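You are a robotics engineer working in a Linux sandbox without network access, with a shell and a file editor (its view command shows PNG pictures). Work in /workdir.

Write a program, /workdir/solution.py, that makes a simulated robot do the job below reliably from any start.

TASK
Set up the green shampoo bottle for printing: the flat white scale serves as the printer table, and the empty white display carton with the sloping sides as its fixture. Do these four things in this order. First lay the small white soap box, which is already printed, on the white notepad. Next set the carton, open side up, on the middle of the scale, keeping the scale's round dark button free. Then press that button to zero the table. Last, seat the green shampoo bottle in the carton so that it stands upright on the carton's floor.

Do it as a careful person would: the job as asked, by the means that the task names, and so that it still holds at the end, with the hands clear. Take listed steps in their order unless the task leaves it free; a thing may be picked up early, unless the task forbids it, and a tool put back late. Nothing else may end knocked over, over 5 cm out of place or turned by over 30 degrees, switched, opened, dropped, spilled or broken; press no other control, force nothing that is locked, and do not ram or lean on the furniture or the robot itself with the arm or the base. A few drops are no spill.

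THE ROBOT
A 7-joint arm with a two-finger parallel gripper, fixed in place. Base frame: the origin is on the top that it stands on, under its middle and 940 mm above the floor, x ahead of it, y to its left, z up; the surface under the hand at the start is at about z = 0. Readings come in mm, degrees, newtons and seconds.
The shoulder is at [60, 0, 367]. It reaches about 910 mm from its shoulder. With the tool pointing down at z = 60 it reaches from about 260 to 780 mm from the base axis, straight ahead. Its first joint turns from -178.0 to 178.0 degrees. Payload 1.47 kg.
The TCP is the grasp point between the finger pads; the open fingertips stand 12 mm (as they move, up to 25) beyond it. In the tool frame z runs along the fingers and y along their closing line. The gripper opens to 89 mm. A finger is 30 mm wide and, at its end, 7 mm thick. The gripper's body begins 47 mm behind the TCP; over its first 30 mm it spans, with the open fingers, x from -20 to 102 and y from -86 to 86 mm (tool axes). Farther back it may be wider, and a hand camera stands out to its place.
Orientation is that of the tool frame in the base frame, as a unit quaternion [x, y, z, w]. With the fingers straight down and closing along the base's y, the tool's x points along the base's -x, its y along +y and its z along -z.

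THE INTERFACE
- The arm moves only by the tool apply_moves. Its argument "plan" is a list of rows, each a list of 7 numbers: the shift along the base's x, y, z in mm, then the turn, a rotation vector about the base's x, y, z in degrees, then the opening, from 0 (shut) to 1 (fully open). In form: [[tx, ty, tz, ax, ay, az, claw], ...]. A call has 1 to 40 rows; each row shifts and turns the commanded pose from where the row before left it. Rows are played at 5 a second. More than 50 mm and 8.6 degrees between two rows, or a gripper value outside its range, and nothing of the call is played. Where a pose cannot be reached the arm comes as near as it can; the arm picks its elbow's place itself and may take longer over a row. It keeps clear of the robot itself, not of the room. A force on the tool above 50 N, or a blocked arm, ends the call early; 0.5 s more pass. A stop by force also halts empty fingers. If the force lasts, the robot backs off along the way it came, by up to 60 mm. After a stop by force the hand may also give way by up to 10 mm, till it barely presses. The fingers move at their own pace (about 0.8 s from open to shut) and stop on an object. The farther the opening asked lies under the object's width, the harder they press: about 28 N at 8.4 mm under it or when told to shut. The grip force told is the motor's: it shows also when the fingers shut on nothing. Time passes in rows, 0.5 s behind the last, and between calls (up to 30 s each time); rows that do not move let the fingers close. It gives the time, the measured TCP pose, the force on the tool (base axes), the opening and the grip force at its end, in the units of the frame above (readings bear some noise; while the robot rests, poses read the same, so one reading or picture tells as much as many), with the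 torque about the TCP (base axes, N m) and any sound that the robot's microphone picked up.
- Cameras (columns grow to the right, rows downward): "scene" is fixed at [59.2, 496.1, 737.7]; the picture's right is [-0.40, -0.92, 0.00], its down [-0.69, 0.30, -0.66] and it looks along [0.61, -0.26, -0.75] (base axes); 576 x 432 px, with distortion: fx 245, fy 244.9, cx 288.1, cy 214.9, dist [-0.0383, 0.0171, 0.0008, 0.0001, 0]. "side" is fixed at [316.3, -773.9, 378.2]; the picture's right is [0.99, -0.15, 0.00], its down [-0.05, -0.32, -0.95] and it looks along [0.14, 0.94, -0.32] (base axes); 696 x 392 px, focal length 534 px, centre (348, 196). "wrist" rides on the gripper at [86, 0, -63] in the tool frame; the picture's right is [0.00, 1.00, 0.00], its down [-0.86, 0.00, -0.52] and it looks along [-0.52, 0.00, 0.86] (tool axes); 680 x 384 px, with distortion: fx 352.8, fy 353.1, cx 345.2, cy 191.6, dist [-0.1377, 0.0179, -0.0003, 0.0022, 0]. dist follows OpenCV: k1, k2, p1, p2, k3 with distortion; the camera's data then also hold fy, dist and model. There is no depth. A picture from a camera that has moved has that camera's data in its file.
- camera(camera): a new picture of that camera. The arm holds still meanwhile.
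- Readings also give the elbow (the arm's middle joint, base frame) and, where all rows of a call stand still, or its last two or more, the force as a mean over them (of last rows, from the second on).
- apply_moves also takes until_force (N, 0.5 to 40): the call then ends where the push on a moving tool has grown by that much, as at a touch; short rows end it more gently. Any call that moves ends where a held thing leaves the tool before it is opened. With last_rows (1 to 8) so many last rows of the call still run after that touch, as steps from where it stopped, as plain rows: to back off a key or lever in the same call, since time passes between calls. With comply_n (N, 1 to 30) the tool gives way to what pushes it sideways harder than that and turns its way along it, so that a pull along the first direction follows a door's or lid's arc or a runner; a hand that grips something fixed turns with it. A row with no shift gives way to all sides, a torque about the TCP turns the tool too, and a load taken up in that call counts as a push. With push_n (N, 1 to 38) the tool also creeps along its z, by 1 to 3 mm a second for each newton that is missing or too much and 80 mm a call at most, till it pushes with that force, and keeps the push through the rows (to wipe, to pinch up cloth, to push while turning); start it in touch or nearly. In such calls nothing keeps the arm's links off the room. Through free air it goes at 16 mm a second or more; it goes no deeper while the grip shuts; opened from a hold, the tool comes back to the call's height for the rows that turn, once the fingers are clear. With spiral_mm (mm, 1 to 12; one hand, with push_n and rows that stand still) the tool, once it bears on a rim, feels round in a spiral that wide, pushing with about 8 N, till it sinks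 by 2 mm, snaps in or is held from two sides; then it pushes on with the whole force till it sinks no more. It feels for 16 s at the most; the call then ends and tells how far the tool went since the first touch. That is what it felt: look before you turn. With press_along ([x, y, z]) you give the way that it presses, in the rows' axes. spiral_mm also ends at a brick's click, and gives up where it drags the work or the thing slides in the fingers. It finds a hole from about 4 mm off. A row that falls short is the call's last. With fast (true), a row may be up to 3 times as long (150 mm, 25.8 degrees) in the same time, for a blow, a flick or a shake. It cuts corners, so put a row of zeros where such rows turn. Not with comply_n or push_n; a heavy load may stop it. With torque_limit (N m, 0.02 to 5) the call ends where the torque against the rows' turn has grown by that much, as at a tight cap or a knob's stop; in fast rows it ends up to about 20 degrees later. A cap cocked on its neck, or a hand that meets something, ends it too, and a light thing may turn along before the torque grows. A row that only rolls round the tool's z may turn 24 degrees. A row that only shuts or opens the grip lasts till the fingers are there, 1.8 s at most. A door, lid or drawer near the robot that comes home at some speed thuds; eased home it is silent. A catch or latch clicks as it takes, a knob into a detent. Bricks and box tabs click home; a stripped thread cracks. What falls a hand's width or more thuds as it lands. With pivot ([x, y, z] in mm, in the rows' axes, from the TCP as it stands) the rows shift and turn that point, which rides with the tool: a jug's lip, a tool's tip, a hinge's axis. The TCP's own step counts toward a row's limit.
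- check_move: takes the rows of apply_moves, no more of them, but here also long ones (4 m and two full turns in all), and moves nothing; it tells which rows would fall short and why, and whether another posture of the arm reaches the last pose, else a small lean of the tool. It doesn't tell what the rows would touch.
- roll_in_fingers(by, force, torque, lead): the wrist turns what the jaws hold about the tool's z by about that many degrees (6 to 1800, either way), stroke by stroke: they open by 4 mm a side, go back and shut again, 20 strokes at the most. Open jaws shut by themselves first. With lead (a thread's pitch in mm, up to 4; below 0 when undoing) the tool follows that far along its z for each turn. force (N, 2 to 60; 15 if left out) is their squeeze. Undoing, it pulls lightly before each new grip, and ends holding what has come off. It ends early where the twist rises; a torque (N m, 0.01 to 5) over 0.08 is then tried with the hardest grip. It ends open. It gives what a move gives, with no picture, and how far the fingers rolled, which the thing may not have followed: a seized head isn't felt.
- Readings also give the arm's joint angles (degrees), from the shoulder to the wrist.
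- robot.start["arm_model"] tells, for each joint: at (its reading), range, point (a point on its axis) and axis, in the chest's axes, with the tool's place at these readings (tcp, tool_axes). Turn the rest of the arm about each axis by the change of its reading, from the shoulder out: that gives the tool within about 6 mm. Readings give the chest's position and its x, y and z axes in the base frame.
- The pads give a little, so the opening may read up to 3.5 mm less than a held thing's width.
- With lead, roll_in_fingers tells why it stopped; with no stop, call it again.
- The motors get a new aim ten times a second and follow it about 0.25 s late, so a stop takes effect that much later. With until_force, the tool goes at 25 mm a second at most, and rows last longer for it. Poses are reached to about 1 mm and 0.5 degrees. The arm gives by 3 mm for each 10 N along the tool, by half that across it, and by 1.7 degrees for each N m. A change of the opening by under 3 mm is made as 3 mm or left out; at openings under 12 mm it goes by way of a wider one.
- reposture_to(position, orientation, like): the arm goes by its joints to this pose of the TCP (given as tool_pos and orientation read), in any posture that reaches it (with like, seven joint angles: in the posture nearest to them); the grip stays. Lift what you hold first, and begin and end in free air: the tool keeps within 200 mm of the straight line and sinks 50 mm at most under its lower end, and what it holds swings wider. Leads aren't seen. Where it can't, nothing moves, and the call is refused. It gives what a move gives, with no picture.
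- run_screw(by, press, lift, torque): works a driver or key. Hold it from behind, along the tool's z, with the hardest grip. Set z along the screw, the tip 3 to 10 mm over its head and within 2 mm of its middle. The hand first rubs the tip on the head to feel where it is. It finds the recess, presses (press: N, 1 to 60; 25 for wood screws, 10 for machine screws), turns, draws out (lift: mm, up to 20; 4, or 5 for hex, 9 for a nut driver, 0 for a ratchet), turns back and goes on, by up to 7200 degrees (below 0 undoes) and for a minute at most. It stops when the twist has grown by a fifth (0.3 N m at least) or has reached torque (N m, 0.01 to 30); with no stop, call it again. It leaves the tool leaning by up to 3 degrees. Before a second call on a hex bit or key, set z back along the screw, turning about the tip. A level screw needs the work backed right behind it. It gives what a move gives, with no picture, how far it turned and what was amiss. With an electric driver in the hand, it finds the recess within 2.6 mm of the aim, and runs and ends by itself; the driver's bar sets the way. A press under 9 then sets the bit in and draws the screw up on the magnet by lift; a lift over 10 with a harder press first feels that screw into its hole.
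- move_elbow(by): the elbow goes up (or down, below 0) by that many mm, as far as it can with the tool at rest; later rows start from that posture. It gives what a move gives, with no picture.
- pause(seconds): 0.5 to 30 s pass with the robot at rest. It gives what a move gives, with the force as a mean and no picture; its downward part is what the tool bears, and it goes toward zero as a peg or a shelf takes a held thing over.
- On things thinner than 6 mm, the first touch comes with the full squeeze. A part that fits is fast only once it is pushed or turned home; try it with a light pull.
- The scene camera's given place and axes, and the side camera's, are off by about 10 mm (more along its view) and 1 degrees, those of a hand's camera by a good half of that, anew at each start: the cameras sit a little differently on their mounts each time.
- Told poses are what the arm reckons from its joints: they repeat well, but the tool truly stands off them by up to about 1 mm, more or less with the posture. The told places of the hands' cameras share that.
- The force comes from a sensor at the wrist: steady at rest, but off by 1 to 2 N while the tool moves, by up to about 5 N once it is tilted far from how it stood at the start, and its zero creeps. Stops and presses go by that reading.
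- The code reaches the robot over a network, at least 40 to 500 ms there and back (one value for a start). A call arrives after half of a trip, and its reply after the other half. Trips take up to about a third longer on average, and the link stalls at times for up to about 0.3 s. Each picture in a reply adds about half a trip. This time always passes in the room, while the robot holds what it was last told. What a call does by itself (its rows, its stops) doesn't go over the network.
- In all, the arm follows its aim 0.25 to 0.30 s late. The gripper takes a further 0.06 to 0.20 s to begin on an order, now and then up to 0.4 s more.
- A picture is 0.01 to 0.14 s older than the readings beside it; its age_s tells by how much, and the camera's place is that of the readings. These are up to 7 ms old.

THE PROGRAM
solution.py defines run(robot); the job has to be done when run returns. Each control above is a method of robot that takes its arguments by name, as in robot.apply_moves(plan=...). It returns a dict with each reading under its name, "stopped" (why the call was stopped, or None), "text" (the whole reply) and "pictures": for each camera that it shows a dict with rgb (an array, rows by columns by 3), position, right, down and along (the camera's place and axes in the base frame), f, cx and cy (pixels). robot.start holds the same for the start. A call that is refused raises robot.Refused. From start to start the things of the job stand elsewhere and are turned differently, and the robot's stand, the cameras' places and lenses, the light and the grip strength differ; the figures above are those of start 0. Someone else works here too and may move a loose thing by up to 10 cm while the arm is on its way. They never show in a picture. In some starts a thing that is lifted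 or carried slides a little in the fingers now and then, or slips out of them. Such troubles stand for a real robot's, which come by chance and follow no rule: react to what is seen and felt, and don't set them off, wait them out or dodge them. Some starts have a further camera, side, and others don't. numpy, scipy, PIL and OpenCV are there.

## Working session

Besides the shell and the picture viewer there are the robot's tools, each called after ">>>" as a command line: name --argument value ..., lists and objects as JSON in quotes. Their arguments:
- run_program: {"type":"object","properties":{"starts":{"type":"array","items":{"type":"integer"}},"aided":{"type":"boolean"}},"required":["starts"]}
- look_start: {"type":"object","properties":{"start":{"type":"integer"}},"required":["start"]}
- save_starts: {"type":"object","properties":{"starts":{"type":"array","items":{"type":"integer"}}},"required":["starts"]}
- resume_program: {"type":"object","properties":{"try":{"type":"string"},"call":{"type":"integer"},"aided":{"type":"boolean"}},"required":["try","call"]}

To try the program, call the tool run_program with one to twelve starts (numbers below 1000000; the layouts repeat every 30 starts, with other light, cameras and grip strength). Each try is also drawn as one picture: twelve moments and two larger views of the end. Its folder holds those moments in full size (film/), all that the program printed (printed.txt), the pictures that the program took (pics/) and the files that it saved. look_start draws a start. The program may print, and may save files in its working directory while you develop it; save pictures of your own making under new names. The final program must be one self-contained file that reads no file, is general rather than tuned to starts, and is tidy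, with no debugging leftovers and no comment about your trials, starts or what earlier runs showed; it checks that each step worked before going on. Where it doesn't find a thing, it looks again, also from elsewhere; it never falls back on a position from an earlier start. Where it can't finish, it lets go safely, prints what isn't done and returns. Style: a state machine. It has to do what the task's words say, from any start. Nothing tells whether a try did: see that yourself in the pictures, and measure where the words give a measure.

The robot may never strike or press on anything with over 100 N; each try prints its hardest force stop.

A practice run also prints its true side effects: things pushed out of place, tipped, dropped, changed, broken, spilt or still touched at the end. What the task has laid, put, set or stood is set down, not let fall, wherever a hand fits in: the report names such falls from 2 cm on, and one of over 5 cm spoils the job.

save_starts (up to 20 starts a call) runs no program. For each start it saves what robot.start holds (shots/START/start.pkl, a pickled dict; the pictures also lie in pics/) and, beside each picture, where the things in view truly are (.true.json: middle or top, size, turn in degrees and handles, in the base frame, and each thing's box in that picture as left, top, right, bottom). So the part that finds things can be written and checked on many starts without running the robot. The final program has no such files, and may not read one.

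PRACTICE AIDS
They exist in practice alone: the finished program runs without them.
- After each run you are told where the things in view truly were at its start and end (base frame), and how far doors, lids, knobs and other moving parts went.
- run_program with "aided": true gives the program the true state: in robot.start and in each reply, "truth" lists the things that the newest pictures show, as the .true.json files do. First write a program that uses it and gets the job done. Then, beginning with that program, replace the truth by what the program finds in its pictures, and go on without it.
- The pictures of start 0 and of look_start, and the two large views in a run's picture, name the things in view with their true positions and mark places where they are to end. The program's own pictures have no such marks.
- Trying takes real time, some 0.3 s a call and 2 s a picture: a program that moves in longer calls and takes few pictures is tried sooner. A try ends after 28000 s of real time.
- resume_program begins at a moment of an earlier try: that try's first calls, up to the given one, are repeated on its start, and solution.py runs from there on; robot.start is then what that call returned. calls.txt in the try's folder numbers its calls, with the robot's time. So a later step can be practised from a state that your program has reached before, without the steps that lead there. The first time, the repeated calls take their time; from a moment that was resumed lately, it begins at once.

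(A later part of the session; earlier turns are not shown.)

>>> run_program --starts '[53532,829884,491197,619285]'

```text
start 53532: the program ran to its end; ended at 373 s after 188 calls; force stops 0; side effects: none; picture: runs/051_start53532/film.png
truly, at the start (base frame, mm): soap box middle [450.0, 198.0, 35.0], turned 0.0 degrees; returns pad middle [266.0, 217.0, 3.0], turned -101.0 degrees; display carton middle [288.0, 444.0, 48.0], turned -108.0 degrees; kitchen scale pan top [450.0, 198.0, 18.0], turned 0.0 degrees; kitchen scale tare button middle [505.0, 94.0, 19.0], slid to -0.0 (shut 0.0, open 2.0); shampoo bottle middle [554.0, 360.0, 91.0], turned 46.0 degrees; display carton top [288.0, 444.0, 3.0], turned -108.0 degrees; kitchen scale middle [450.0, 180.0, 9.0], turned 0.0 degrees; spray bottle trigger middle [746.0, 194.0, 225.0], turned to -0.0 degrees (shut 0.0, open 20.0); spray bottle middle [740.0, 230.0, 135.0], turned 100.0 degrees; sponge middle [645.0, 145.0, 16.0]
truly, at the end (base frame, mm): soap box middle [265.0, 217.0, 23.0], turned -11.0 degrees; returns pad middle [266.0, 217.0, 3.0], turned -101.0 degrees; display carton middle [452.0, 198.0, 65.0], turned 90.0 degrees; kitchen scale pan top [450.0, 198.0, 18.0], turned 0.0 degrees; kitchen scale tare button middle [505.0, 94.0, 19.0], slid to -0.0 (shut 0.0, open 2.0); shampoo bottle middle [454.0, 197.0, 112.0], turned 72.0 degrees; display carton top [452.0, 198.0, 21.0], turned 90.0 degrees
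truly, parts that move: kitchen scale tare button slides from 0 (shut) to 2 (open) mm: -0 at the start, -0 to 1.6 on the way, -0 at the end; spray bottle trigger turns from 0 (shut) to 20 (open) degrees: -0 at the start, -0 to -0 on the way, -0 at the end
APPROACH: the soap box has been moved
Done.

start 829884: the program ran to its end; ended at 341 s after 187 calls; force stops 0; side effects: none; picture: runs/051_start829884/film.png
truly, at the start (base frame, mm): soap box middle [500.0, 148.0, 35.0], turned 0.0 degrees; returns pad middle [253.0, -108.0, 3.0], turned 178.0 degrees; display carton middle [373.0, 361.0, 48.0], turned -79.0 degrees; kitchen scale pan top [500.0, 148.0, 18.0], turned 0.0 degrees; kitchen scale tare button middle [555.0, 44.0, 19.0], slid to -0.0 (shut 0.0, open 2.0); shampoo bottle middle [731.0, 450.0, 91.0], turned 102.0 degrees; display carton top [373.0, 361.0, 3.0], turned -79.0 degrees; kitchen scale middle [500.0, 130.0, 9.0], turned 0.0 degrees; spray bottle trigger middle [796.0, 144.0, 225.0], turned to -0.0 degrees (shut 0.0, open 20.0); sponge middle [695.0, 95.0, 16.0]; spray bottle middle [790.0, 180.0, 135.0], turned 100.0 degrees
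truly, at the end (base frame, mm): soap box middle [249.0, -109.0, 23.0], turned -92.0 degrees; returns pad middle [253.0, -109.0, 3.0], turned 178.0 degrees; display carton middle [490.0, 151.0, 65.0], turned 90.0 degrees; kitchen scale pan top [500.0, 148.0, 18.0], turned 0.0 degrees; kitchen scale tare button middle [555.0, 44.0, 19.0], slid to -0.0 (shut 0.0, open 2.0); shampoo bottle middle [490.0, 151.0, 112.0], turned 40.0 degrees; spray bottle trigger middle [796.0, 144.0, 225.0], turned to -0.0 degrees (shut 0.0, open 20.0)
truly, parts that move: kitchen scale tare button slides from 0 (shut) to 2 (open) mm: -0 at the start, -0 to 1.6 on the way, -0 at the end; spray bottle trigger turns from 0 (shut) to 20 (open) degrees: -0 at the start, -0 to -0 on the way, -0 at the end; barcode scanner trigger turns from 0 (shut) to 12 (open) degrees: -0 at the start, -0 to -0 on the way, -0 at the end
APPROACH: the soap box has been moved
Done.

start 491197: the program ran to its end; ended at 300 s after 164 calls; force stops 0; side effects: none; picture: runs/051_start491197/film.png
truly, at the start (base frame, mm): soap box middle [450.0, 248.0, 35.0], turned 0.0 degrees; returns pad middle [259.0, 191.0, 3.0], turned -13.0 degrees; display carton middle [405.0, 470.0, 48.0], turned 169.0 degrees; kitchen scale pan top [450.0, 248.0, 18.0], turned 0.0 degrees; kitchen scale tare button middle [505.0, 144.0, 19.0], slid to -0.0 (shut 0.0, open 2.0); shampoo bottle middle [521.0, 528.0, 91.0], turned 84.0 degrees; kitchen scale middle [450.0, 230.0, 9.0], turned 0.0 degrees; spray bottle trigger middle [746.0, 244.0, 225.0], turned to -0.0 degrees (shut 0.0, open 20.0); sponge middle [645.0, 195.0, 16.0]; spray bottle middle [740.0, 280.0, 135.0], turned 100.0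 degrees
truly, at the end (base frame, mm): soap box middle [256.0, 194.0, 23.0], turned 77.0 degrees; returns pad middle [259.0, 191.0, 3.0], turned -13.0 degrees; display carton middle [445.0, 247.0, 65.0], turned 90.0 degrees; kitchen scale pan top [450.0, 248.0, 18.0], turned 0.0 degrees; kitchen scale tare button middle [505.0, 144.0, 19.0], slid to -0.0 (shut 0.0, open 2.0); shampoo bottle middle [446.0, 247.0, 112.0], turned 23.0 degrees; display carton top [445.0, 247.0, 21.0], turned 90.0 degrees
truly, parts that move: kitchen scale tare button slides from 0 (shut) to 2 (open) mm: -0 at the start, -0 to 1.6 on the way, -0 at the end; spray bottle trigger turns from 0 (shut) to 20 (open) degrees: -0 at the start, -0 to -0 on the way, -0 at the end
Done.

start 619285: the program ran to its end; ended at 342 s after 164 calls; force stops 0; side effects: none; picture: runs/051_start619285/film.png
truly, at the start (base frame, mm): soap box middle [450.0, 248.0, 35.0], turned 0.0 degrees; returns pad middle [212.0, 253.0, 3.0], turned -101.0 degrees; display carton middle [441.0, 454.0, 48.0], turned -101.0 degrees; kitchen scale pan top [450.0, 248.0, 18.0], turned 0.0 degrees; kitchen scale tare button middle [505.0, 144.0, 19.0], slid to -0.0 (shut 0.0, open 2.0); shampoo bottle middle [652.0, 502.0, 91.0], turned -158.0 degrees; display carton top [441.0, 454.0, 3.0], turned -101.0 degrees; black cloth mask pack middle [42.0, 466.0, 27.0], turned 99.0 degrees; kids mask pack middle [78.0, 487.0, 6.0], turned 166.0 degrees; pink and green mask pack middle [45.0, 510.0, 22.0], turned -164.0 degrees; kids mask pack middle [-102.0, 532.0, 45.0], turned 116.0 degrees; kids mask pack middle [-149.0, 512.0, 67.0], turned -173.0 degrees; black cloth mask pack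 middle [-136.0, 503.0, 31.0], turned 148.0 degrees; kids mask pack middle [-156.0, 538.0, 57.0], turned 179.0 degrees
truly, at the end (base frame, mm): soap box middle [211.0, 254.0, 23.0], turned -10.0 degrees; returns pad middle [212.0, 253.0, 3.0], turned -101.0 degrees; display carton middle [450.0, 249.0, 65.0], turned 90.0 degrees; kitchen scale pan top [450.0, 248.0, 18.0], turned 0.0 degrees; kitchen scale tare button middle [505.0, 144.0, 19.0], slid to -0.0 (shut 0.0, open 2.0); shampoo bottle middle [448.0, 247.0, 112.0], turned 142.0 degrees; display carton top [450.0, 249.0, 21.0], turned 90.0 degrees
truly, parts that move: kitchen scale tare button slides from 0 (shut) to 2 (open) mm: -0 at the start, -0 to 1.6 on the way, -0 at the end; spray bottle trigger turns from 0 (shut) to 20 (open) degrees: -0 at the start, -0 to -0 on the way, -0 at the end
Done.
```

>>> run_program --starts '[205746,256363,274223,160998]'

```text
start 205746: the program ran to its end; ended at 427 s after 190 calls; force stops 0; side effects: none; picture: runs/052_start205746/film.png
truly, at the start (base frame, mm): soap box middle [317.0, 34.0, 35.0], turned -45.0 degrees; returns pad middle [66.0, 289.0, 3.0], turned 64.0 degrees; display carton middle [467.0, 216.0, 48.0], turned 84.0 degrees; kitchen scale pan top [317.0, 34.0, 18.0], turned -45.0 degrees; kitchen scale tare button middle [282.0, -78.0, 19.0], slid to -0.0 (shut 0.0, open 2.0); shampoo bottle middle [741.0, 135.0, 91.0], turned 130.0 degrees; display carton top [467.0, 216.0, 3.0], turned 84.0 degrees; spray bottle trigger middle [524.0, -178.0, 225.0], turned to -0.0 degrees (shut 0.0, open 20.0); spray bottle middle [545.0, -148.0, 135.0], turned 55.0 degrees; kitchen scale middle [304.0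, 21.0, 9.0], turned -45.0 degrees; sponge middle [417.0, -141.0, 16.0]
truly, at the end (base frame, mm): soap box middle [67.0, 289.0, 23.0], turned 64.0 degrees; returns pad middle [66.0, 289.0, 3.0], turned 64.0 degrees; display carton middle [320.0, 36.0, 65.0], turned 45.0 degrees; kitchen scale pan top [317.0, 34.0, 18.0], turned -45.0 degrees; kitchen scale tare button middle [282.0, -78.0, 19.0], slid to -0.0 (shut 0.0, open 2.0); shampoo bottle middle [323.0, 33.0, 112.0], turned -140.0 degrees; display carton top [320.0, 36.0, 21.0], turned 45.0 degrees
truly, parts that move: kitchen scale tare button slides from 0 (shut) to 2 (open) mm: -0 at the start, -0 to 1.8 on the way, -0 at the end; spray bottle trigger turns from 0 (shut) to 20 (open) degrees: -0 at the start, -0 to -0 on the way, -0 at the end; barcode scanner trigger turns from 0 (shut) to 12 (open) degrees: -0 at the start, -0 to -0 on the way, -0 at the end
APPROACH: the soap box has been moved
Done.

start 256363: the program ran to its end; ended at 589 s after 272 calls; force stops 0; side effects: none; picture: runs/052_start256363/film.png
truly, at the start (base frame, mm): soap box middle [400.0, 198.0, 35.0], turned 0.0 degrees; returns pad middle [227.0, 170.0, 3.0], turned -170.0 degrees; display carton middle [366.0, 447.0, 48.0], turned -77.0 degrees; kitchen scale pan top [400.0, 198.0, 18.0], turned 0.0 degrees; kitchen scale tare button middle [455.0, 94.0, 19.0], slid to -0.0 (shut 0.0, open 2.0); shampoo bottle middle [562.0, 526.0, 91.0], turned 58.0 degrees; display carton top [366.0, 447.0, 3.0], turned -77.0 degrees; spray bottle trigger middle [696.0, 194.0, 225.0], turned to -0.0 degrees (shut 0.0, open 20.0); kitchen scale middle [400.0, 180.0, 9.0], turned 0.0 degrees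; spray bottle middle [690.0, 230.0, 135.0], turned 100.0 degrees; sponge middle [595.0, 145.0, 16.0]
truly, at the end (base frame, mm): soap box middle [227.0, 170.0, 23.0], turned 10.0 degrees; returns pad middle [227.0, 170.0, 3.0], turned -170.0 degrees; display carton middle [400.0, 200.0, 65.0], turned 90.0 degrees; kitchen scale pan top [400.0, 198.0, 18.0], turned 0.0 degrees; kitchen scale tare button middle [455.0, 94.0, 19.0], slid to -0.0 (shut 0.0, open 2.0); shampoo bottle middle [402.0, 201.0, 112.0], turned 123.0 degrees; display carton top [400.0, 200.0, 21.0], turned 90.0 degrees
truly, parts that move: kitchen scale tare button slides from 0 (shut) to 2 (open) mm: -0 at the start, -0 to 1.6 on the way, -0 at the end; spray bottle trigger turns from 0 (shut) to 20 (open) degrees: -0 at the start, -0 to -0 on the way, -0 at the end
CARRY: stopped in row 5: the held thing left the tool; the commanded pose is now the measured one
CARRY: stopped in row 6: the held thing left the tool; the commanded pose is now the measured one
CARRY: stopped in row 6: the held thing left the tool; the commanded pose is now the measured one
CHECK: the shampoo bottle does not sit well on the carton
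Done.

start 274223: the program ran to its end; ended at 373 s after 182 calls; force stops 0; side effects: none; picture: runs/052_start274223/film.png
truly, at the start (base frame, mm): soap box middle [500.0, 248.0, 35.0], turned 0.0 degrees; returns pad middle [267.0, 195.0, 3.0], turned 64.0 degrees; display carton middle [314.0, 532.0, 48.0], turned 174.0 degrees; kitchen scale pan top [500.0, 248.0, 18.0], turned 0.0 degrees; kitchen scale tare button middle [555.0, 144.0, 19.0], slid to -0.0 (shut 0.0, open 2.0); shampoo bottle middle [613.0, 478.0, 91.0], turned 139.0 degrees; display carton top [314.0, 532.0, 3.0], turned 174.0 degrees; kitchen scale middle [500.0, 230.0, 9.0], turned 0.0 degrees; sponge middle [695.0, 195.0, 16.0]; spray bottle trigger middle [796.0, 244.0, 225.0], turned to -0.0 degrees (shut 0.0, open 20.0)
truly, at the end (base frame, mm): soap box middle [266.0, 194.0, 23.0], turned -27.0 degrees; returns pad middle [267.0, 195.0, 3.0], turned 64.0 degrees; display carton middle [500.0, 249.0, 65.0], turned 90.0 degrees; kitchen scale pan top [500.0, 248.0, 18.0], turned 0.0 degrees; kitchen scale tare button middle [555.0, 144.0, 19.0], slid to -0.0 (shut 0.0, open 2.0); shampoo bottle middle [502.0, 248.0, 112.0], turned 80.0 degrees; display carton top [500.0, 249.0, 21.0], turned 90.0 degrees
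truly, parts that move: kitchen scale tare button slides from 0 (shut) to 2 (open) mm: -0 at the start, -0 to 1.5 on the way, -0 at the end; spray bottle trigger turns from 0 (shut) to 20 (open) degrees: -0 at the start, -0 to -0 on the way, -0 at the end
APPROACH: the soap box has been moved
Done.

start 160998: the program ran to its end; ended at 342 s after 166 calls; force stops 0; side effects: none; picture: runs/052_start160998/film.png
truly, at the start (base frame, mm): soap box middle [500.0, 198.0, 35.0], turned 0.0 degrees; returns pad middle [211.0, 165.0, 3.0], turned -18.0 degrees; display carton middle [502.0, 449.0, 48.0], turned 112.0 degrees; kitchen scale pan top [500.0, 198.0, 18.0], turned 0.0 degrees; kitchen scale tare button middle [555.0, 94.0, 19.0], slid to -0.0 (shut 0.0, open 2.0); shampoo bottle middle [683.0, 422.0, 91.0], turned -39.0 degrees; display carton top [502.0, 449.0, 3.0], turned 112.0 degrees; kitchen scale middle [500.0, 180.0, 9.0], turned 0.0 degrees; spray bottle trigger middle [796.0, 194.0, 225.0], turned to -0.0 degrees (shut 0.0, open 20.0); sponge middle [695.0, 145.0, 16.0]; spray bottle middle [790.0, 230.0, 135.0], turned 100.0 degrees
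truly, at the end (base frame, mm): soap box middle [212.0, 165.0, 23.0], turned -18.0 degrees; returns pad middle [211.0, 165.0, 3.0], turned -18.0 degrees; display carton middle [502.0, 198.0, 65.0], turned 90.0 degrees; kitchen scale pan top [500.0, 198.0, 18.0], turned 0.0 degrees; kitchen scale tare button middle [555.0, 94.0, 19.0], slid to -0.0 (shut 0.0, open 2.0); shampoo bottle middle [502.0, 194.0, 112.0], turned -114.0 degrees; display carton top [502.0, 198.0, 21.0], turned 90.0 degrees; spray bottle trigger middle [796.0, 194.0, 225.0], turned to -0.0 degrees (shut 0.0, open 20.0)
truly, parts that move: kitchen scale tare button slides from 0 (shut) to 2 (open) mm: -0 at the start, -0 to 1.6 on the way, -0 at the end; spray bottle trigger turns from 0 (shut) to 20 (open) degrees: -0 at the start, -0 to -0 on the way, -0 at the end
Done.
```

```bash
cd /workdir && python3 -c "
from PIL import Image, ImageDraw
import glob,os
for s,r0,a in [('829884','051',22),('256363','052',22)]:
    fs=sorted(glob.glob(f'runs/{r0}_start{s}/pics/*_wrist.png'))[a:]
    n=len(fs); c=7 if n>32 else 5; w=1785//c; h=w*384//680; r=(n+c-1)//c
    W=Image.new('RGB',(w*c,h*r))
    for i,f in enumerate(fs):
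        im=Image.open(f).convert('RGB').resize((w,h)).point(lambda v:int(255*(v/255)**0.7))
        ImageDraw.Draw(im).text((3,3),os.path.basename(f)[:3],fill=(255,255,0))
        W.paste(im,(w*(i%c),h*(i//c)))
    W.save(f'dev/sheet_{s}.png')
"; sed -n '/^class Carton/,/^class Bottle/p' solution.py
```

```text
class Carton(Shape):
    name, size, floor, balance = "carton", (122.0, 182.0, 95.0), 3.0, (0.0, 22.0)
    rests_on, support = (SCALE, NOTEPAD), SCALE
    yaws = range(0, 360, 4)
    sag = 23.0
    outline = block(size)
    rim = ((-89.5, -60.0, 56.0, 89.5), (16.5, 22.0, 93.5, 94.5))     # a side wall's height along y

    def __init__(self):
        self.solids = [Box.between((-61, -91, 0), (61, 91, self.floor)),
                       Box.between((-61, 88, 0), (61, 91, 96)), Box.between((-61, -91, 0), (61, -88, 18))]
        for x in (-59.5, 59.5):
            slope = frame((x, -60, 22), roll=31.8)
            self.solids += [Box.between((x - 1.5, -91, 0), (x + 1.5, 91, 20)),
                            Box.between((x - 1.5, 56, 0), (x + 1.5, 91, 94)),
                            Box.between((-1.5, 0, -24), (1.5, 136, 0)).placed(slope),
                            Box.between((-1.5, 72, -62), (1.5, 136, 0)).placed(slope)]
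        spots = [(x, y) for x in (-55, 55) for y in np.linspace(-85, 85, 8)]
        spots += [(x, y) for x in (-33, -11, 11, 33) for y in (-85, 85)]
        self.balls = np.array([(x, y, z, 7) for x, y in spots
                               for z in np.linspace(7, np.interp(y, *self.rim) - 6, 3)])
        side = np.transpose(self.rim)
        rim = [(59.5, y, z) for y, z in side] + [(-59.5, y, z) for y, z in side[::-1]]
        self.marks = (Cue("edge", 0.65, trace(rim)), Cue("edge", 0.35, rectangle((0, 0, 2), 119, 179, step=12)))

    def hidden(self, eye, points):
        return hidden_by(self.solids, eye, points, 12.0)

    def grasps(self):
        walls = [((x, 89.5, 62), (0, 180), abs(x) / 10) for x in (0, -25, 25)]
        walls += [((x, y, z), (-90, 90), cost) for x in (-59.5, 59.5) for y, z, cost in ((62, 60, 1), (25, 44, 2))]
        return [pinch(spot, heading, tilt, 3.0, 40.0, cost) for spot, headings, cost in walls
                for heading in headings for tilt in (0, -15, 15, -30, 30, -45, 45)]

    def seats(self):
        return [(frame(SCALE.pan, yaw + off), 3.0 * abs(off)) for yaw in (90, -90) for off in (0, 10, -10)]

    def misfit(self, seat):
        beside = self.outline.distance(local(seat, SCALE.button) * (1, 1, 0)) - SCALE.button_radius
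        return max(np.linalg.norm(seat[:3, 3] - SCALE.pan) / 9.0, 1.0 + (15.0 - beside) / 10.0)


SOAP, CARTON = Soap(), Carton()


def flanks(eye, profile, step=6.0):
    """Edge points of a round thing's two sides as they are seen from `eye`; the profile lists (radius, z)."""
    spread = np.degrees(np.arccos(min(profile[0][0] / max(np.hypot(eye[0], eye[1]), 1.0), 1.0)))
    sides = [transform(frame(yaw=bearing(eye) + turn), [(radius, 0, z) for radius, z in profile])
             for turn in (spread, -spread)]
    return np.concatenate([trace(side, step, closed=False) for side in sides])


class Bottle(Shape):
```

View /workdir/dev/sheet_829884.png

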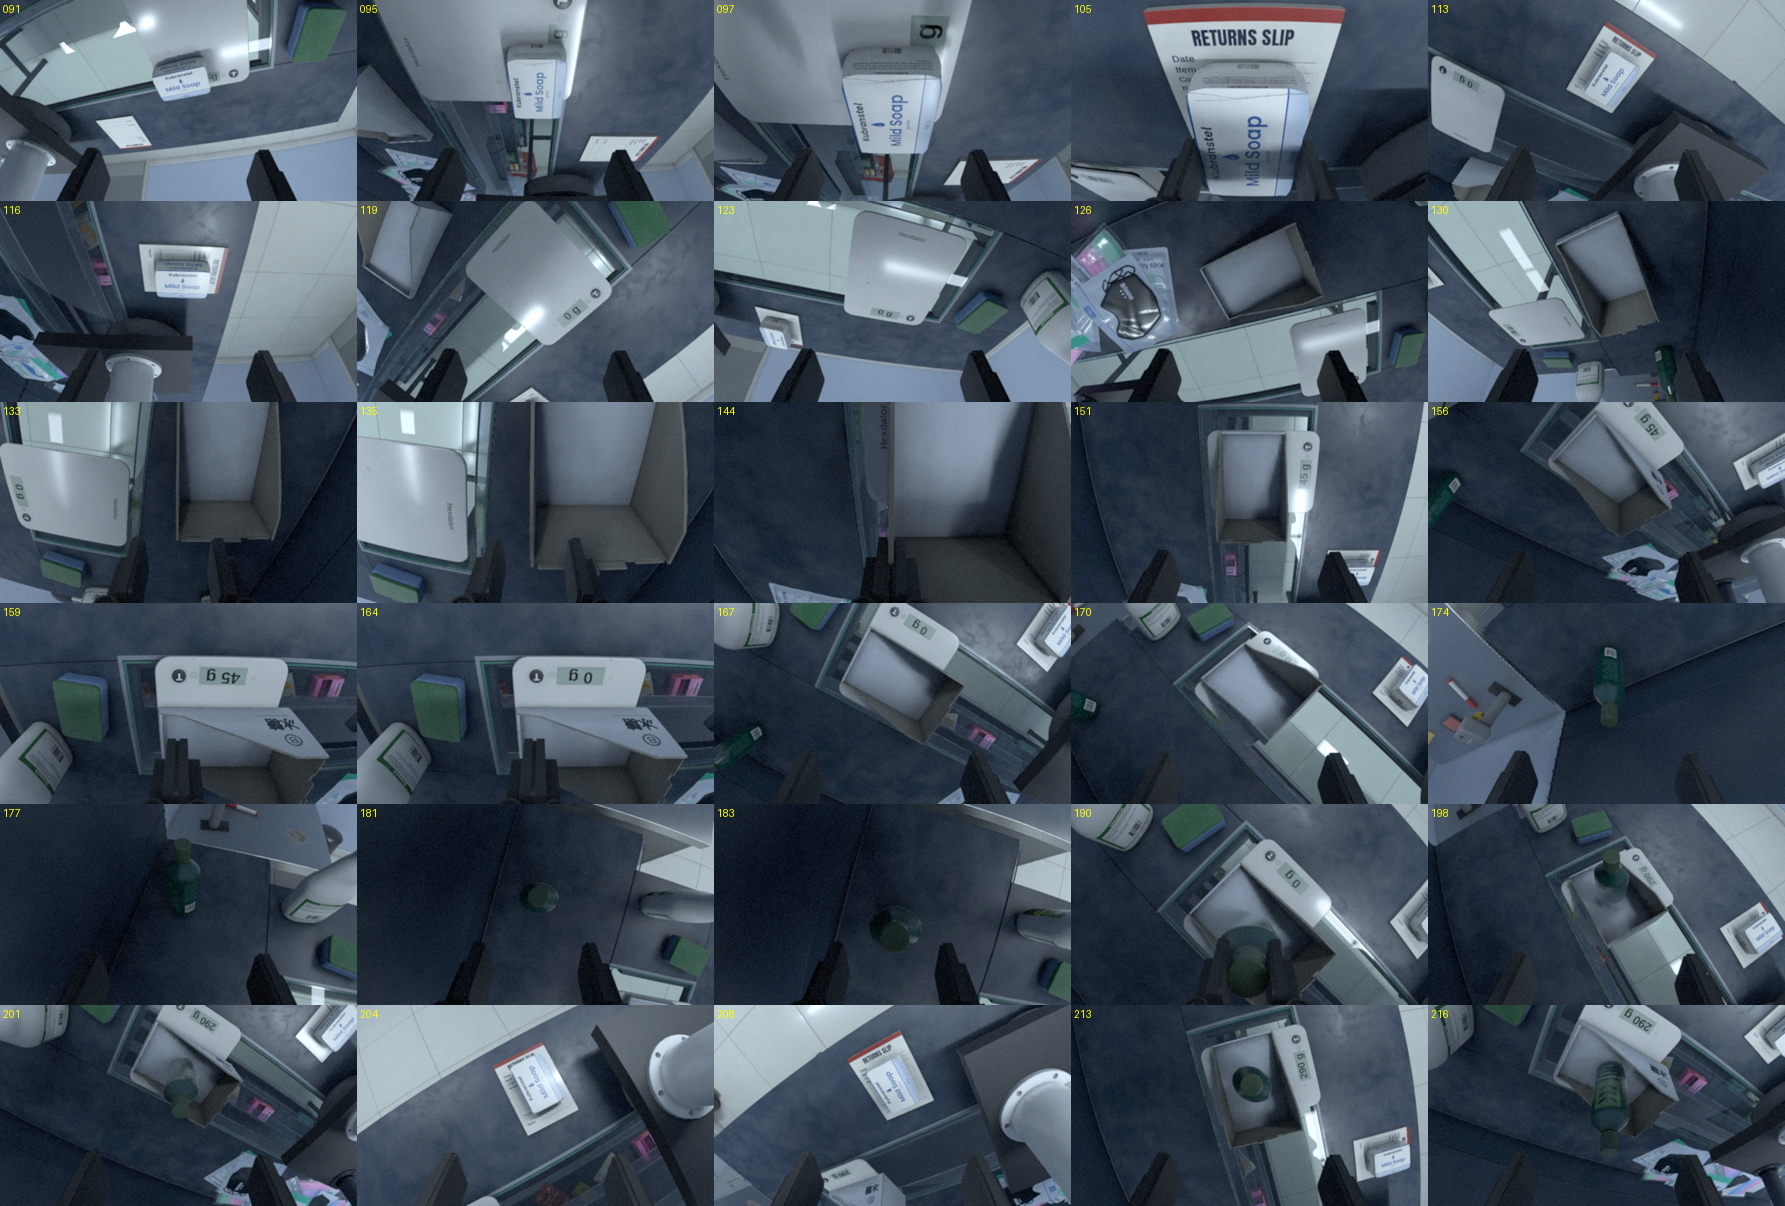

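View /workdir/dev/sheet_256363.png

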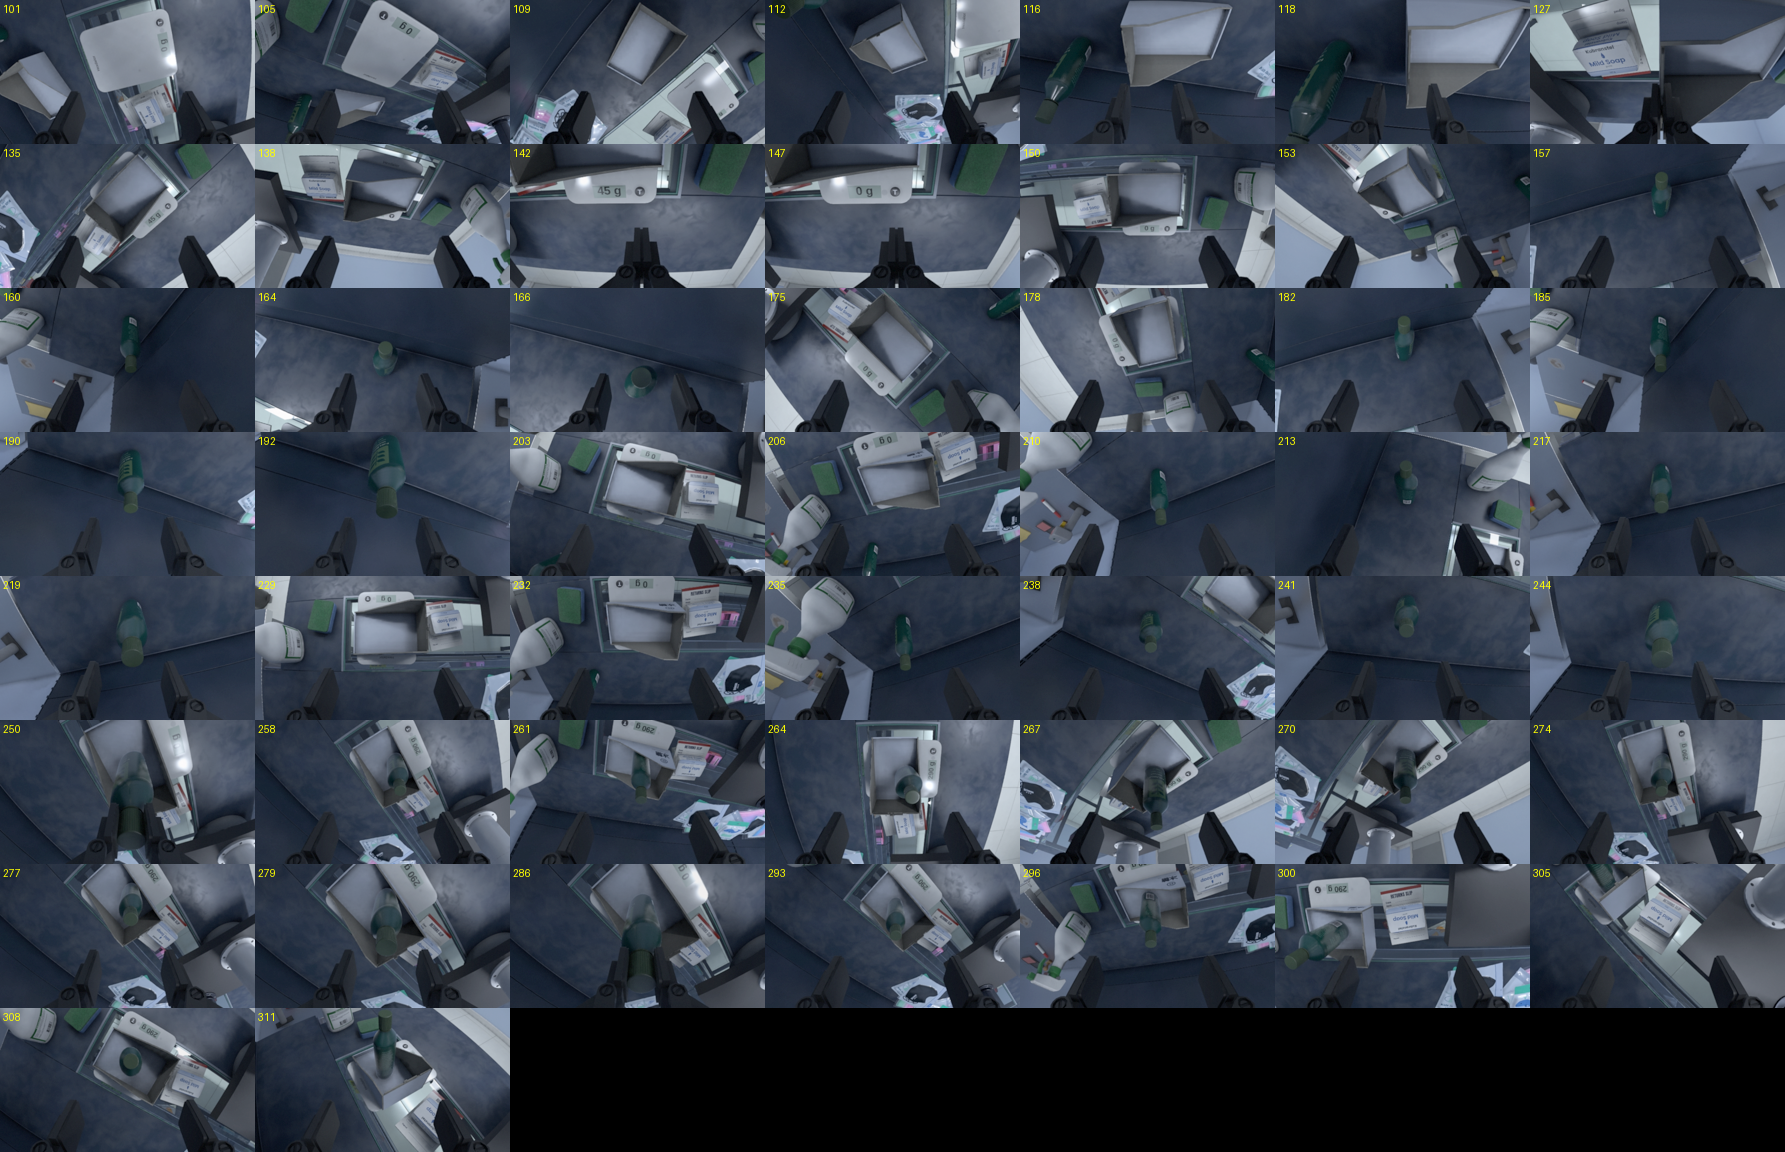

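>>> run_program --starts '[115114,276881,746654,406563]'

```text
start 115114: the program ran to its end; ended at 339 s after 168 calls; force stops 0; side effects: none; picture: runs/053_start115114/film.png
truly, at the start (base frame, mm): soap box middle [529.0, -178.0, 35.0], turned -45.0 degrees; returns pad middle [257.0, 98.0, 3.0], turned 45.0 degrees; display carton middle [684.0, 72.0, 48.0], turned 93.0 degrees; kitchen scale pan top [529.0, -178.0, 18.0], turned -45.0 degrees; kitchen scale tare button middle [494.0, -290.0, 19.0], slid to -0.0 (shut 0.0, open 2.0); shampoo bottle middle [820.0, -222.0, 91.0], turned -91.0 degrees; display carton top [684.0, 72.0, 3.0], turned 93.0 degrees; kitchen scale middle [516.0, -191.0, 9.0], turned -45.0 degrees; spray bottle trigger middle [736.0, -390.0, 225.0], turned to -0.0 degrees (shut 0.0, open 20.0); sponge middle [629.0, -353.0, 16.0]; spray bottle middle [757.0, -360.0, 135.0], turned 55.0 degrees
truly, at the end (base frame, mm): soap box middle [256.0, 99.0, 23.0], turned -45.0 degrees; returns pad middle [257.0, 98.0, 3.0], turned 45.0 degrees; display carton middle [531.0, -178.0, 65.0], turned 45.0 degrees; kitchen scale pan top [529.0, -178.0, 18.0], turned -45.0 degrees; kitchen scale tare button middle [494.0, -290.0, 19.0], slid to -0.0 (shut 0.0, open 2.0); shampoo bottle middle [530.0, -178.0, 112.0], turned -151.0 degrees; display carton top [531.0, -178.0, 21.0], turned 45.0 degrees; spray bottle trigger middle [736.0, -390.0, 225.0], turned to -0.0 degrees (shut 0.0, open 20.0)
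truly, parts that move: kitchen scale tare button slides from 0 (shut) to 2 (open) mm: -0 at the start, -0 to 1.6 on the way, -0 at the end; spray bottle trigger turns from 0 (shut) to 20 (open) degrees: -0 at the start, -0 to -0 on the way, -0 at the end; barcode scanner trigger turns from 0 (shut) to 12 (open) degrees: -0 at the start, -0 to -0 on the way, -0 at the end
Done.

start 276881: the program ran to its end; ended at 377 s after 169 calls; force stops 0; side effects: none; picture: runs/053_start276881/film.png
truly, at the start (base frame, mm): soap box middle [500.0, 148.0, 35.0], turned 0.0 degrees; returns pad middle [299.0, -85.0, 3.0], turned -61.0 degrees; display carton middle [398.0, 409.0, 48.0], turned 71.0 degrees; kitchen scale pan top [500.0, 148.0, 18.0], turned 0.0 degrees; kitchen scale tare button middle [555.0, 44.0, 19.0], slid to -0.0 (shut 0.0, open 2.0); shampoo bottle middle [736.0, 420.0, 91.0], turned -119.0 degrees; display carton top [398.0, 409.0, 3.0], turned 71.0 degrees; kitchen scale middle [500.0, 130.0, 9.0], turned 0.0 degrees; sponge middle [695.0, 95.0, 16.0]; spray bottle trigger middle [796.0, 144.0, 225.0], turned to -0.0 degrees (shut 0.0, open 20.0); spray bottle middle [790.0, 180.0, 135.0], turned 100.0 degrees
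truly, at the end (base frame, mm): soap box middle [297.0, -85.0, 23.0], turned 29.0 degrees; returns pad middle [301.0, -85.0, 3.0], turned -61.0 degrees; display carton middle [498.0, 148.0, 65.0], turned 90.0 degrees; kitchen scale tare button middle [555.0, 44.0, 19.0], slid to -0.0 (shut 0.0, open 2.0); shampoo bottle middle [498.0, 146.0, 112.0], turned -179.0 degrees; spray bottle trigger middle [796.0, 144.0, 225.0], turned to -0.0 degrees (shut 0.0, open 20.0)
truly, parts that move: kitchen scale tare button slides from 0 (shut) to 2 (open) mm: -0 at the start, -0 to 1.6 on the way, -0 at the end; spray bottle trigger turns from 0 (shut) to 20 (open) degrees: -0 at the start, -0 to -0 on the way, -0 at the end; barcode scanner trigger turns from 0 (shut) to 12 (open) degrees: -0 at the start, -0 to -0 on the way, -0 at the end
Done.

start 746654: the program ran to its end; ended at 331 s after 170 calls; force stops 0; side effects: none; picture: runs/053_start746654/film.png
truly, at the start (base frame, mm): soap box middle [450.0, 198.0, 35.0], turned 0.0 degrees; returns pad middle [249.0, 12.0, 3.0], turned 71.0 degrees; display carton middle [296.0, 457.0, 48.0], turned -48.0 degrees; kitchen scale pan top [450.0, 198.0, 18.0], turned 0.0 degrees; kitchen scale tare button middle [505.0, 94.0, 19.0], slid to -0.0 (shut 0.0, open 2.0); shampoo bottle middle [672.0, 475.0, 91.0], turned 102.0 degrees; display carton top [296.0, 457.0, 3.0], turned -48.0 degrees; kitchen scale middle [450.0, 180.0, 9.0], turned 0.0 degrees; black cloth mask pack middle [42.0, 416.0, 27.0], turned 99.0 degrees; kids mask pack middle [78.0, 437.0, 6.0], turned 166.0 degrees; pink and green mask pack middle [45.0, 460.0, 22.0], turned -164.0 degrees; spray bottle trigger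 middle [746.0, 194.0, 225.0], turned to -0.0 degrees (shut 0.0, open 20.0); sponge middle [645.0, 145.0, 16.0]
truly, at the end (base frame, mm): soap box middle [248.0, 11.0, 23.0], turned -19.0 degrees; returns pad middle [249.0, 12.0, 3.0], turned 71.0 degrees; display carton middle [449.0, 197.0, 65.0], turned 90.0 degrees; kitchen scale tare button middle [505.0, 94.0, 19.0], slid to -0.0 (shut 0.0, open 2.0); shampoo bottle middle [448.0, 192.0, 112.0], turned 27.0 degrees; spray bottle trigger middle [746.0, 194.0, 225.0], turned to -0.0 degrees (shut 0.0, open 20.0)
truly, parts that move: kitchen scale tare button slides from 0 (shut) to 2 (open) mm: -0 at the start, -0 to 1.5 on the way, -0 at the end; spray bottle trigger turns from 0 (shut) to 20 (open) degrees: -0 at the start, -0 to -0 on the way, -0 at the end; barcode scanner trigger turns from 0 (shut) to 12 (open) degrees: -0 at the start, -0 to -0 on the way, -0 at the end
Done.

start 406563: the program ran to its end; ended at 366 s after 187 calls; force stops 0; side effects: none; picture: runs/053_start406563/film.png
truly, at the start (base frame, mm): soap box middle [450.0, 148.0, 35.0], turned 0.0 degrees; returns pad middle [250.0, 163.0, 3.0], turned -85.0 degrees; display carton middle [521.0, 346.0, 48.0], turned 112.0 degrees; kitchen scale pan top [450.0, 148.0, 18.0], turned 0.0 degrees; kitchen scale tare button middle [505.0, 44.0, 19.0], slid to -0.0 (shut 0.0, open 2.0); shampoo bottle middle [429.0, 489.0, 91.0], turned 23.0 degrees; sponge middle [645.0, 95.0, 16.0]; spray bottle trigger middle [746.0, 144.0, 225.0], turned to -0.0 degrees (shut 0.0, open 20.0); kitchen scale middle [450.0, 130.0, 9.0], turned 0.0 degrees; spray bottle middle [740.0, 180.0, 135.0], turned 100.0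 degrees
truly, at the end (base frame, mm): soap box middle [250.0, 162.0, 23.0], turned 5.0 degrees; returns pad middle [250.0, 163.0, 3.0], turned -85.0 degrees; display carton middle [451.0, 147.0, 65.0], turned -89.0 degrees; kitchen scale pan top [450.0, 148.0, 18.0], turned 0.0 degrees; kitchen scale tare button middle [505.0, 44.0, 19.0], slid to -0.0 (shut 0.0, open 2.0); shampoo bottle middle [453.0, 147.0, 112.0], turned 55.0 degrees; display carton top [451.0, 147.0, 21.0], turned -89.0 degrees; spray bottle trigger middle [746.0, 144.0, 225.0], turned to -0.0 degrees (shut 0.0, open 20.0)
truly, parts that move: kitchen scale tare button slides from 0 (shut) to 2 (open) mm: -0 at the start, -0 to 1.6 on the way, -0 at the end; spray bottle trigger turns from 0 (shut) to 20 (open) degrees: -0 at the start, -0 to -0 on the way, -0 at the end
APPROACH: the soap box has been moved
Done.
```

>>> run_program --starts '[551798,702706,718611,559499]'

```text
start 551798: the program ran to its end; ended at 369 s after 190 calls; force stops 0; side effects: none; picture: runs/054_start551798/film.png
truly, at the start (base frame, mm): soap box middle [550.0, 98.0, 35.0], turned 0.0 degrees; returns pad middle [313.0, -153.0, 3.0], turned -134.0 degrees; display carton middle [600.0, 289.0, 48.0], turned 81.0 degrees; kitchen scale pan top [550.0, 98.0, 18.0], turned 0.0 degrees; kitchen scale tare button middle [605.0, -6.0, 19.0], slid to -0.0 (shut 0.0, open 2.0); shampoo bottle middle [644.0, 425.0, 91.0], turned -26.0 degrees; display carton top [600.0, 289.0, 3.0], turned 81.0 degrees; kitchen scale middle [550.0, 80.0, 9.0], turned 0.0 degrees
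truly, at the end (base frame, mm): soap box middle [313.0, -154.0, 23.0], turned -44.0 degrees; returns pad middle [314.0, -154.0, 3.0], turned -134.0 degrees; display carton middle [549.0, 98.0, 65.0], turned 90.0 degrees; kitchen scale pan top [550.0, 98.0, 18.0], turned 0.0 degrees; kitchen scale tare button middle [605.0, -6.0, 19.0], slid to -0.0 (shut 0.0, open 2.0); shampoo bottle middle [548.0, 99.0, 112.0], turned -5.0 degrees; display carton top [549.0, 98.0, 21.0], turned 90.0 degrees
truly, parts that move: kitchen scale tare button slides from 0 (shut) to 2 (open) mm: -0 at the start, -0 to 1.6 on the way, -0 at the end; spray bottle trigger turns from 0 (shut) to 20 (open) degrees: -0 at the start, -0 to -0 on the way, -0 at the end
CARRY: stopped in row 5: the held thing left the tool; the commanded pose is now the measured one
Done.

start 702706: the program ran to its end; ended at 399 s after 166 calls; force stops 0; side effects: none; picture: runs/054_start702706/film.png
truly, at the start (base frame, mm): soap box middle [494.0, -213.0, 35.0], turned -45.0 degrees; returns pad middle [154.0, -181.0, 3.0], turned -2.0 degrees; display carton middle [675.0, 41.0, 48.0], turned 37.0 degrees; kitchen scale pan top [494.0, -213.0, 18.0], turned -45.0 degrees; kitchen scale tare button middle [459.0, -326.0, 19.0], slid to -0.0 (shut 0.0, open 2.0); shampoo bottle middle [820.0, -53.0, 91.0], turned -19.0 degrees; display carton top [675.0, 41.0, 3.0], turned 37.0 degrees; black cloth mask pack middle [359.0, 229.0, 27.0], turned 54.0 degrees; kids mask pack middle [399.0, 218.0, 6.0], turned 121.0 degrees; pink and green mask pack middle [393.0, 258.0, 22.0], turned 151.0 degrees; kids mask pack middle [304.0, 378.0, 45.0], turned 71.0 degrees; kids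 mask pack middle [257.0, 397.0, 67.0], turned 142.0 degrees; black cloth mask pack middle [259.0, 382.0, 31.0], turned 103.0 degrees; kids mask pack middle [270.0, 420.0, 57.0], turned 134.0 degrees
truly, at the end (base frame, mm): soap box middle [154.0, -182.0, 23.0], turned -92.0 degrees; returns pad middle [154.0, -182.0, 3.0], turned -2.0 degrees; display carton middle [491.0, -213.0, 65.0], turned 45.0 degrees; kitchen scale pan top [494.0, -213.0, 18.0], turned -45.0 degrees; kitchen scale tare button middle [459.0, -326.0, 19.0], slid to -0.0 (shut 0.0, open 2.0); shampoo bottle middle [489.0, -215.0, 112.0], turned 10.0 degrees; display carton top [491.0, -213.0, 21.0], turned 45.0 degrees
truly, parts that move: kitchen scale tare button slides from 0 (shut) to 2 (open) mm: -0 at the start, -0 to 1.6 on the way, -0 at the end; spray bottle trigger turns from 0 (shut) to 20 (open) degrees: -0 at the start, -0 to -0 on the way, -0 at the end
Done.

start 718611: the program ran to its end; ended at 356 s after 171 calls; force stops 0; side effects: none; picture: runs/054_start718611/film.png
truly, at the start (base frame, mm): soap box middle [494.0, -143.0, 35.0], turned -45.0 degrees; returns pad middle [177.0, -183.0, 3.0], turned -176.0 degrees; display carton middle [640.0, 18.0, 48.0], turned -126.0 degrees; kitchen scale pan top [494.0, -143.0, 18.0], turned -45.0 degrees; kitchen scale tare button middle [459.0, -255.0, 19.0], slid to -0.0 (shut 0.0, open 2.0); shampoo bottle middle [825.0, -144.0, 91.0], turned -23.0 degrees; display carton top [640.0, 18.0, 3.0], turned -126.0 degrees; black cloth mask pack middle [359.0, 299.0, 27.0], turned 54.0 degrees; kids mask pack middle [399.0, 289.0, 6.0], turned 121.0 degrees; pink and green mask pack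 middle [393.0, 329.0, 22.0], turned 151.0 degrees; kids mask pack middle [304.0, 448.0, 45.0], turned 71.0 degrees; kids mask pack middle [257.0, 467.0, 67.0], turned 142.0 degrees; black cloth mask pack middle [260.0, 452.0, 31.0], turned 103.0 degrees; kids mask pack middle [270.0, 490.0, 57.0], turned 134.0 degrees; kids mask pack middle [298.0, 494.0, 21.0], turned 55.0 degrees; kitchen scale middle [481.0, -156.0, 9.0], turned -45.0 degrees
truly, at the end (base frame, mm): soap box middle [179.0, -182.0, 23.0], turned -86.0 degrees; returns pad middle [178.0, -184.0, 3.0], turned -176.0 degrees; display carton middle [496.0, -142.0, 65.0], turned 45.0 degrees; kitchen scale pan top [494.0, -143.0, 18.0], turned -45.0 degrees; kitchen scale tare button middle [459.0, -255.0, 19.0], slid to -0.0 (shut 0.0, open 2.0); shampoo bottle middle [498.0, -141.0, 112.0], turned 22.0 degrees; display carton top [496.0, -142.0, 21.0], turned 45.0 degrees; spray bottle trigger middle [700.0, -355.0, 225.0], turned to -0.0 degrees (shut 0.0, open 20.0)
truly, parts that move: kitchen scale tare button slides from 0 (shut) to 2 (open) mm: -0 at the start, -0 to 1.6 on the way, -0 at the end; spray bottle trigger turns from 0 (shut) to 20 (open) degrees: -0 at the start, -0 to -0 on the way, -0 at the end; barcode scanner trigger turns from 0 (shut) to 12 (open) degrees: -0 at the start, -0 to -0 on the way, -0 at the end
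Done.

start 559499: the program ran to its end; ended at 435 s after 188 calls; force stops 0; side effects: none; picture: runs/054_start559499/film.png
truly, at the start (base frame, mm): soap box middle [450.0, 248.0, 35.0], turned 0.0 degrees; returns pad middle [211.0, 267.0, 3.0], turned 110.0 degrees; display carton middle [418.0, 564.0, 48.0], turned 74.0 degrees; kitchen scale pan top [450.0, 248.0, 18.0], turned 0.0 degrees; kitchen scale tare button middle [505.0, 144.0, 19.0], slid to -0.0 (shut 0.0, open 2.0); shampoo bottle middle [632.0, 489.0, 91.0], turned 41.0 degrees; display carton top [418.0, 564.0, 3.0], turned 74.0 degrees; kitchen scale middle [450.0, 230.0, 9.0], turned 0.0 degrees; spray bottle trigger middle [746.0, 244.0, 225.0], turned to -0.0 degrees (shut 0.0, open 20.0); sponge middle [645.0, 195.0, 16.0]; spray bottle middle [740.0, 280.0, 135.0], turned 100.0 degrees
truly, at the end (base frame, mm): soap box middle [210.0, 266.0, 23.0], turned 20.0 degrees; returns pad middle [211.0, 267.0, 3.0], turned 110.0 degrees; display carton middle [449.0, 246.0, 65.0], turned 90.0 degrees; kitchen scale pan top [450.0, 248.0, 18.0], turned 0.0 degrees; kitchen scale tare button middle [505.0, 144.0, 19.0], slid to -0.0 (shut 0.0, open 2.0); shampoo bottle middle [455.0, 249.0, 112.0], turned 70.0 degrees; display carton top [449.0, 246.0, 21.0], turned 90.0 degrees
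truly, parts that move: kitchen scale tare button slides from 0 (shut) to 2 (open) mm: -0 at the start, -0 to 1.6 on the way, -0 at the end; spray bottle trigger turns from 0 (shut) to 20 (open) degrees: -0 at the start, -0 to -0 on the way, -0 at the end
CARRY: stopped in row 8: the held thing left the tool; the commanded pose is now the measured one
Done.
```

```bash
cd /workdir; for s in 600030 731462 384200 912357 145348; do echo $s $((s%30)) $(ls -d runs/*_start$s shots/$s 2>/dev/null); done; python3 -c "
from PIL import Image, ImageDraw
import glob,os
for s,r0,a in [('551798','054',16),('559499','054',16)]:
    fs=sorted(glob.glob(f'runs/{r0}_start{s}/pics/*_wrist.png'))[a:]
    n=len(fs); c=7; w=1785//c; h=w*384//680; r=(n+c-1)//c
    W=Image.new('RGB',(w*c,h*r))
    for i,f in enumerate(fs):
        im=Image.open(f).convert('RGB').resize((w,h)).point(lambda v:int(255*(v/255)**0.7))
        ImageDraw.Draw(im).text((3,3),os.path.basename(f)[:3],fill=(255,255,0))
        W.paste(im,(w*(i%c),h*(i//c)))
    W.save(f'dev/sheet_{s}.png')
"
```

```text
600030 0
731462 2
384200 20
912357 27
145348 28
```

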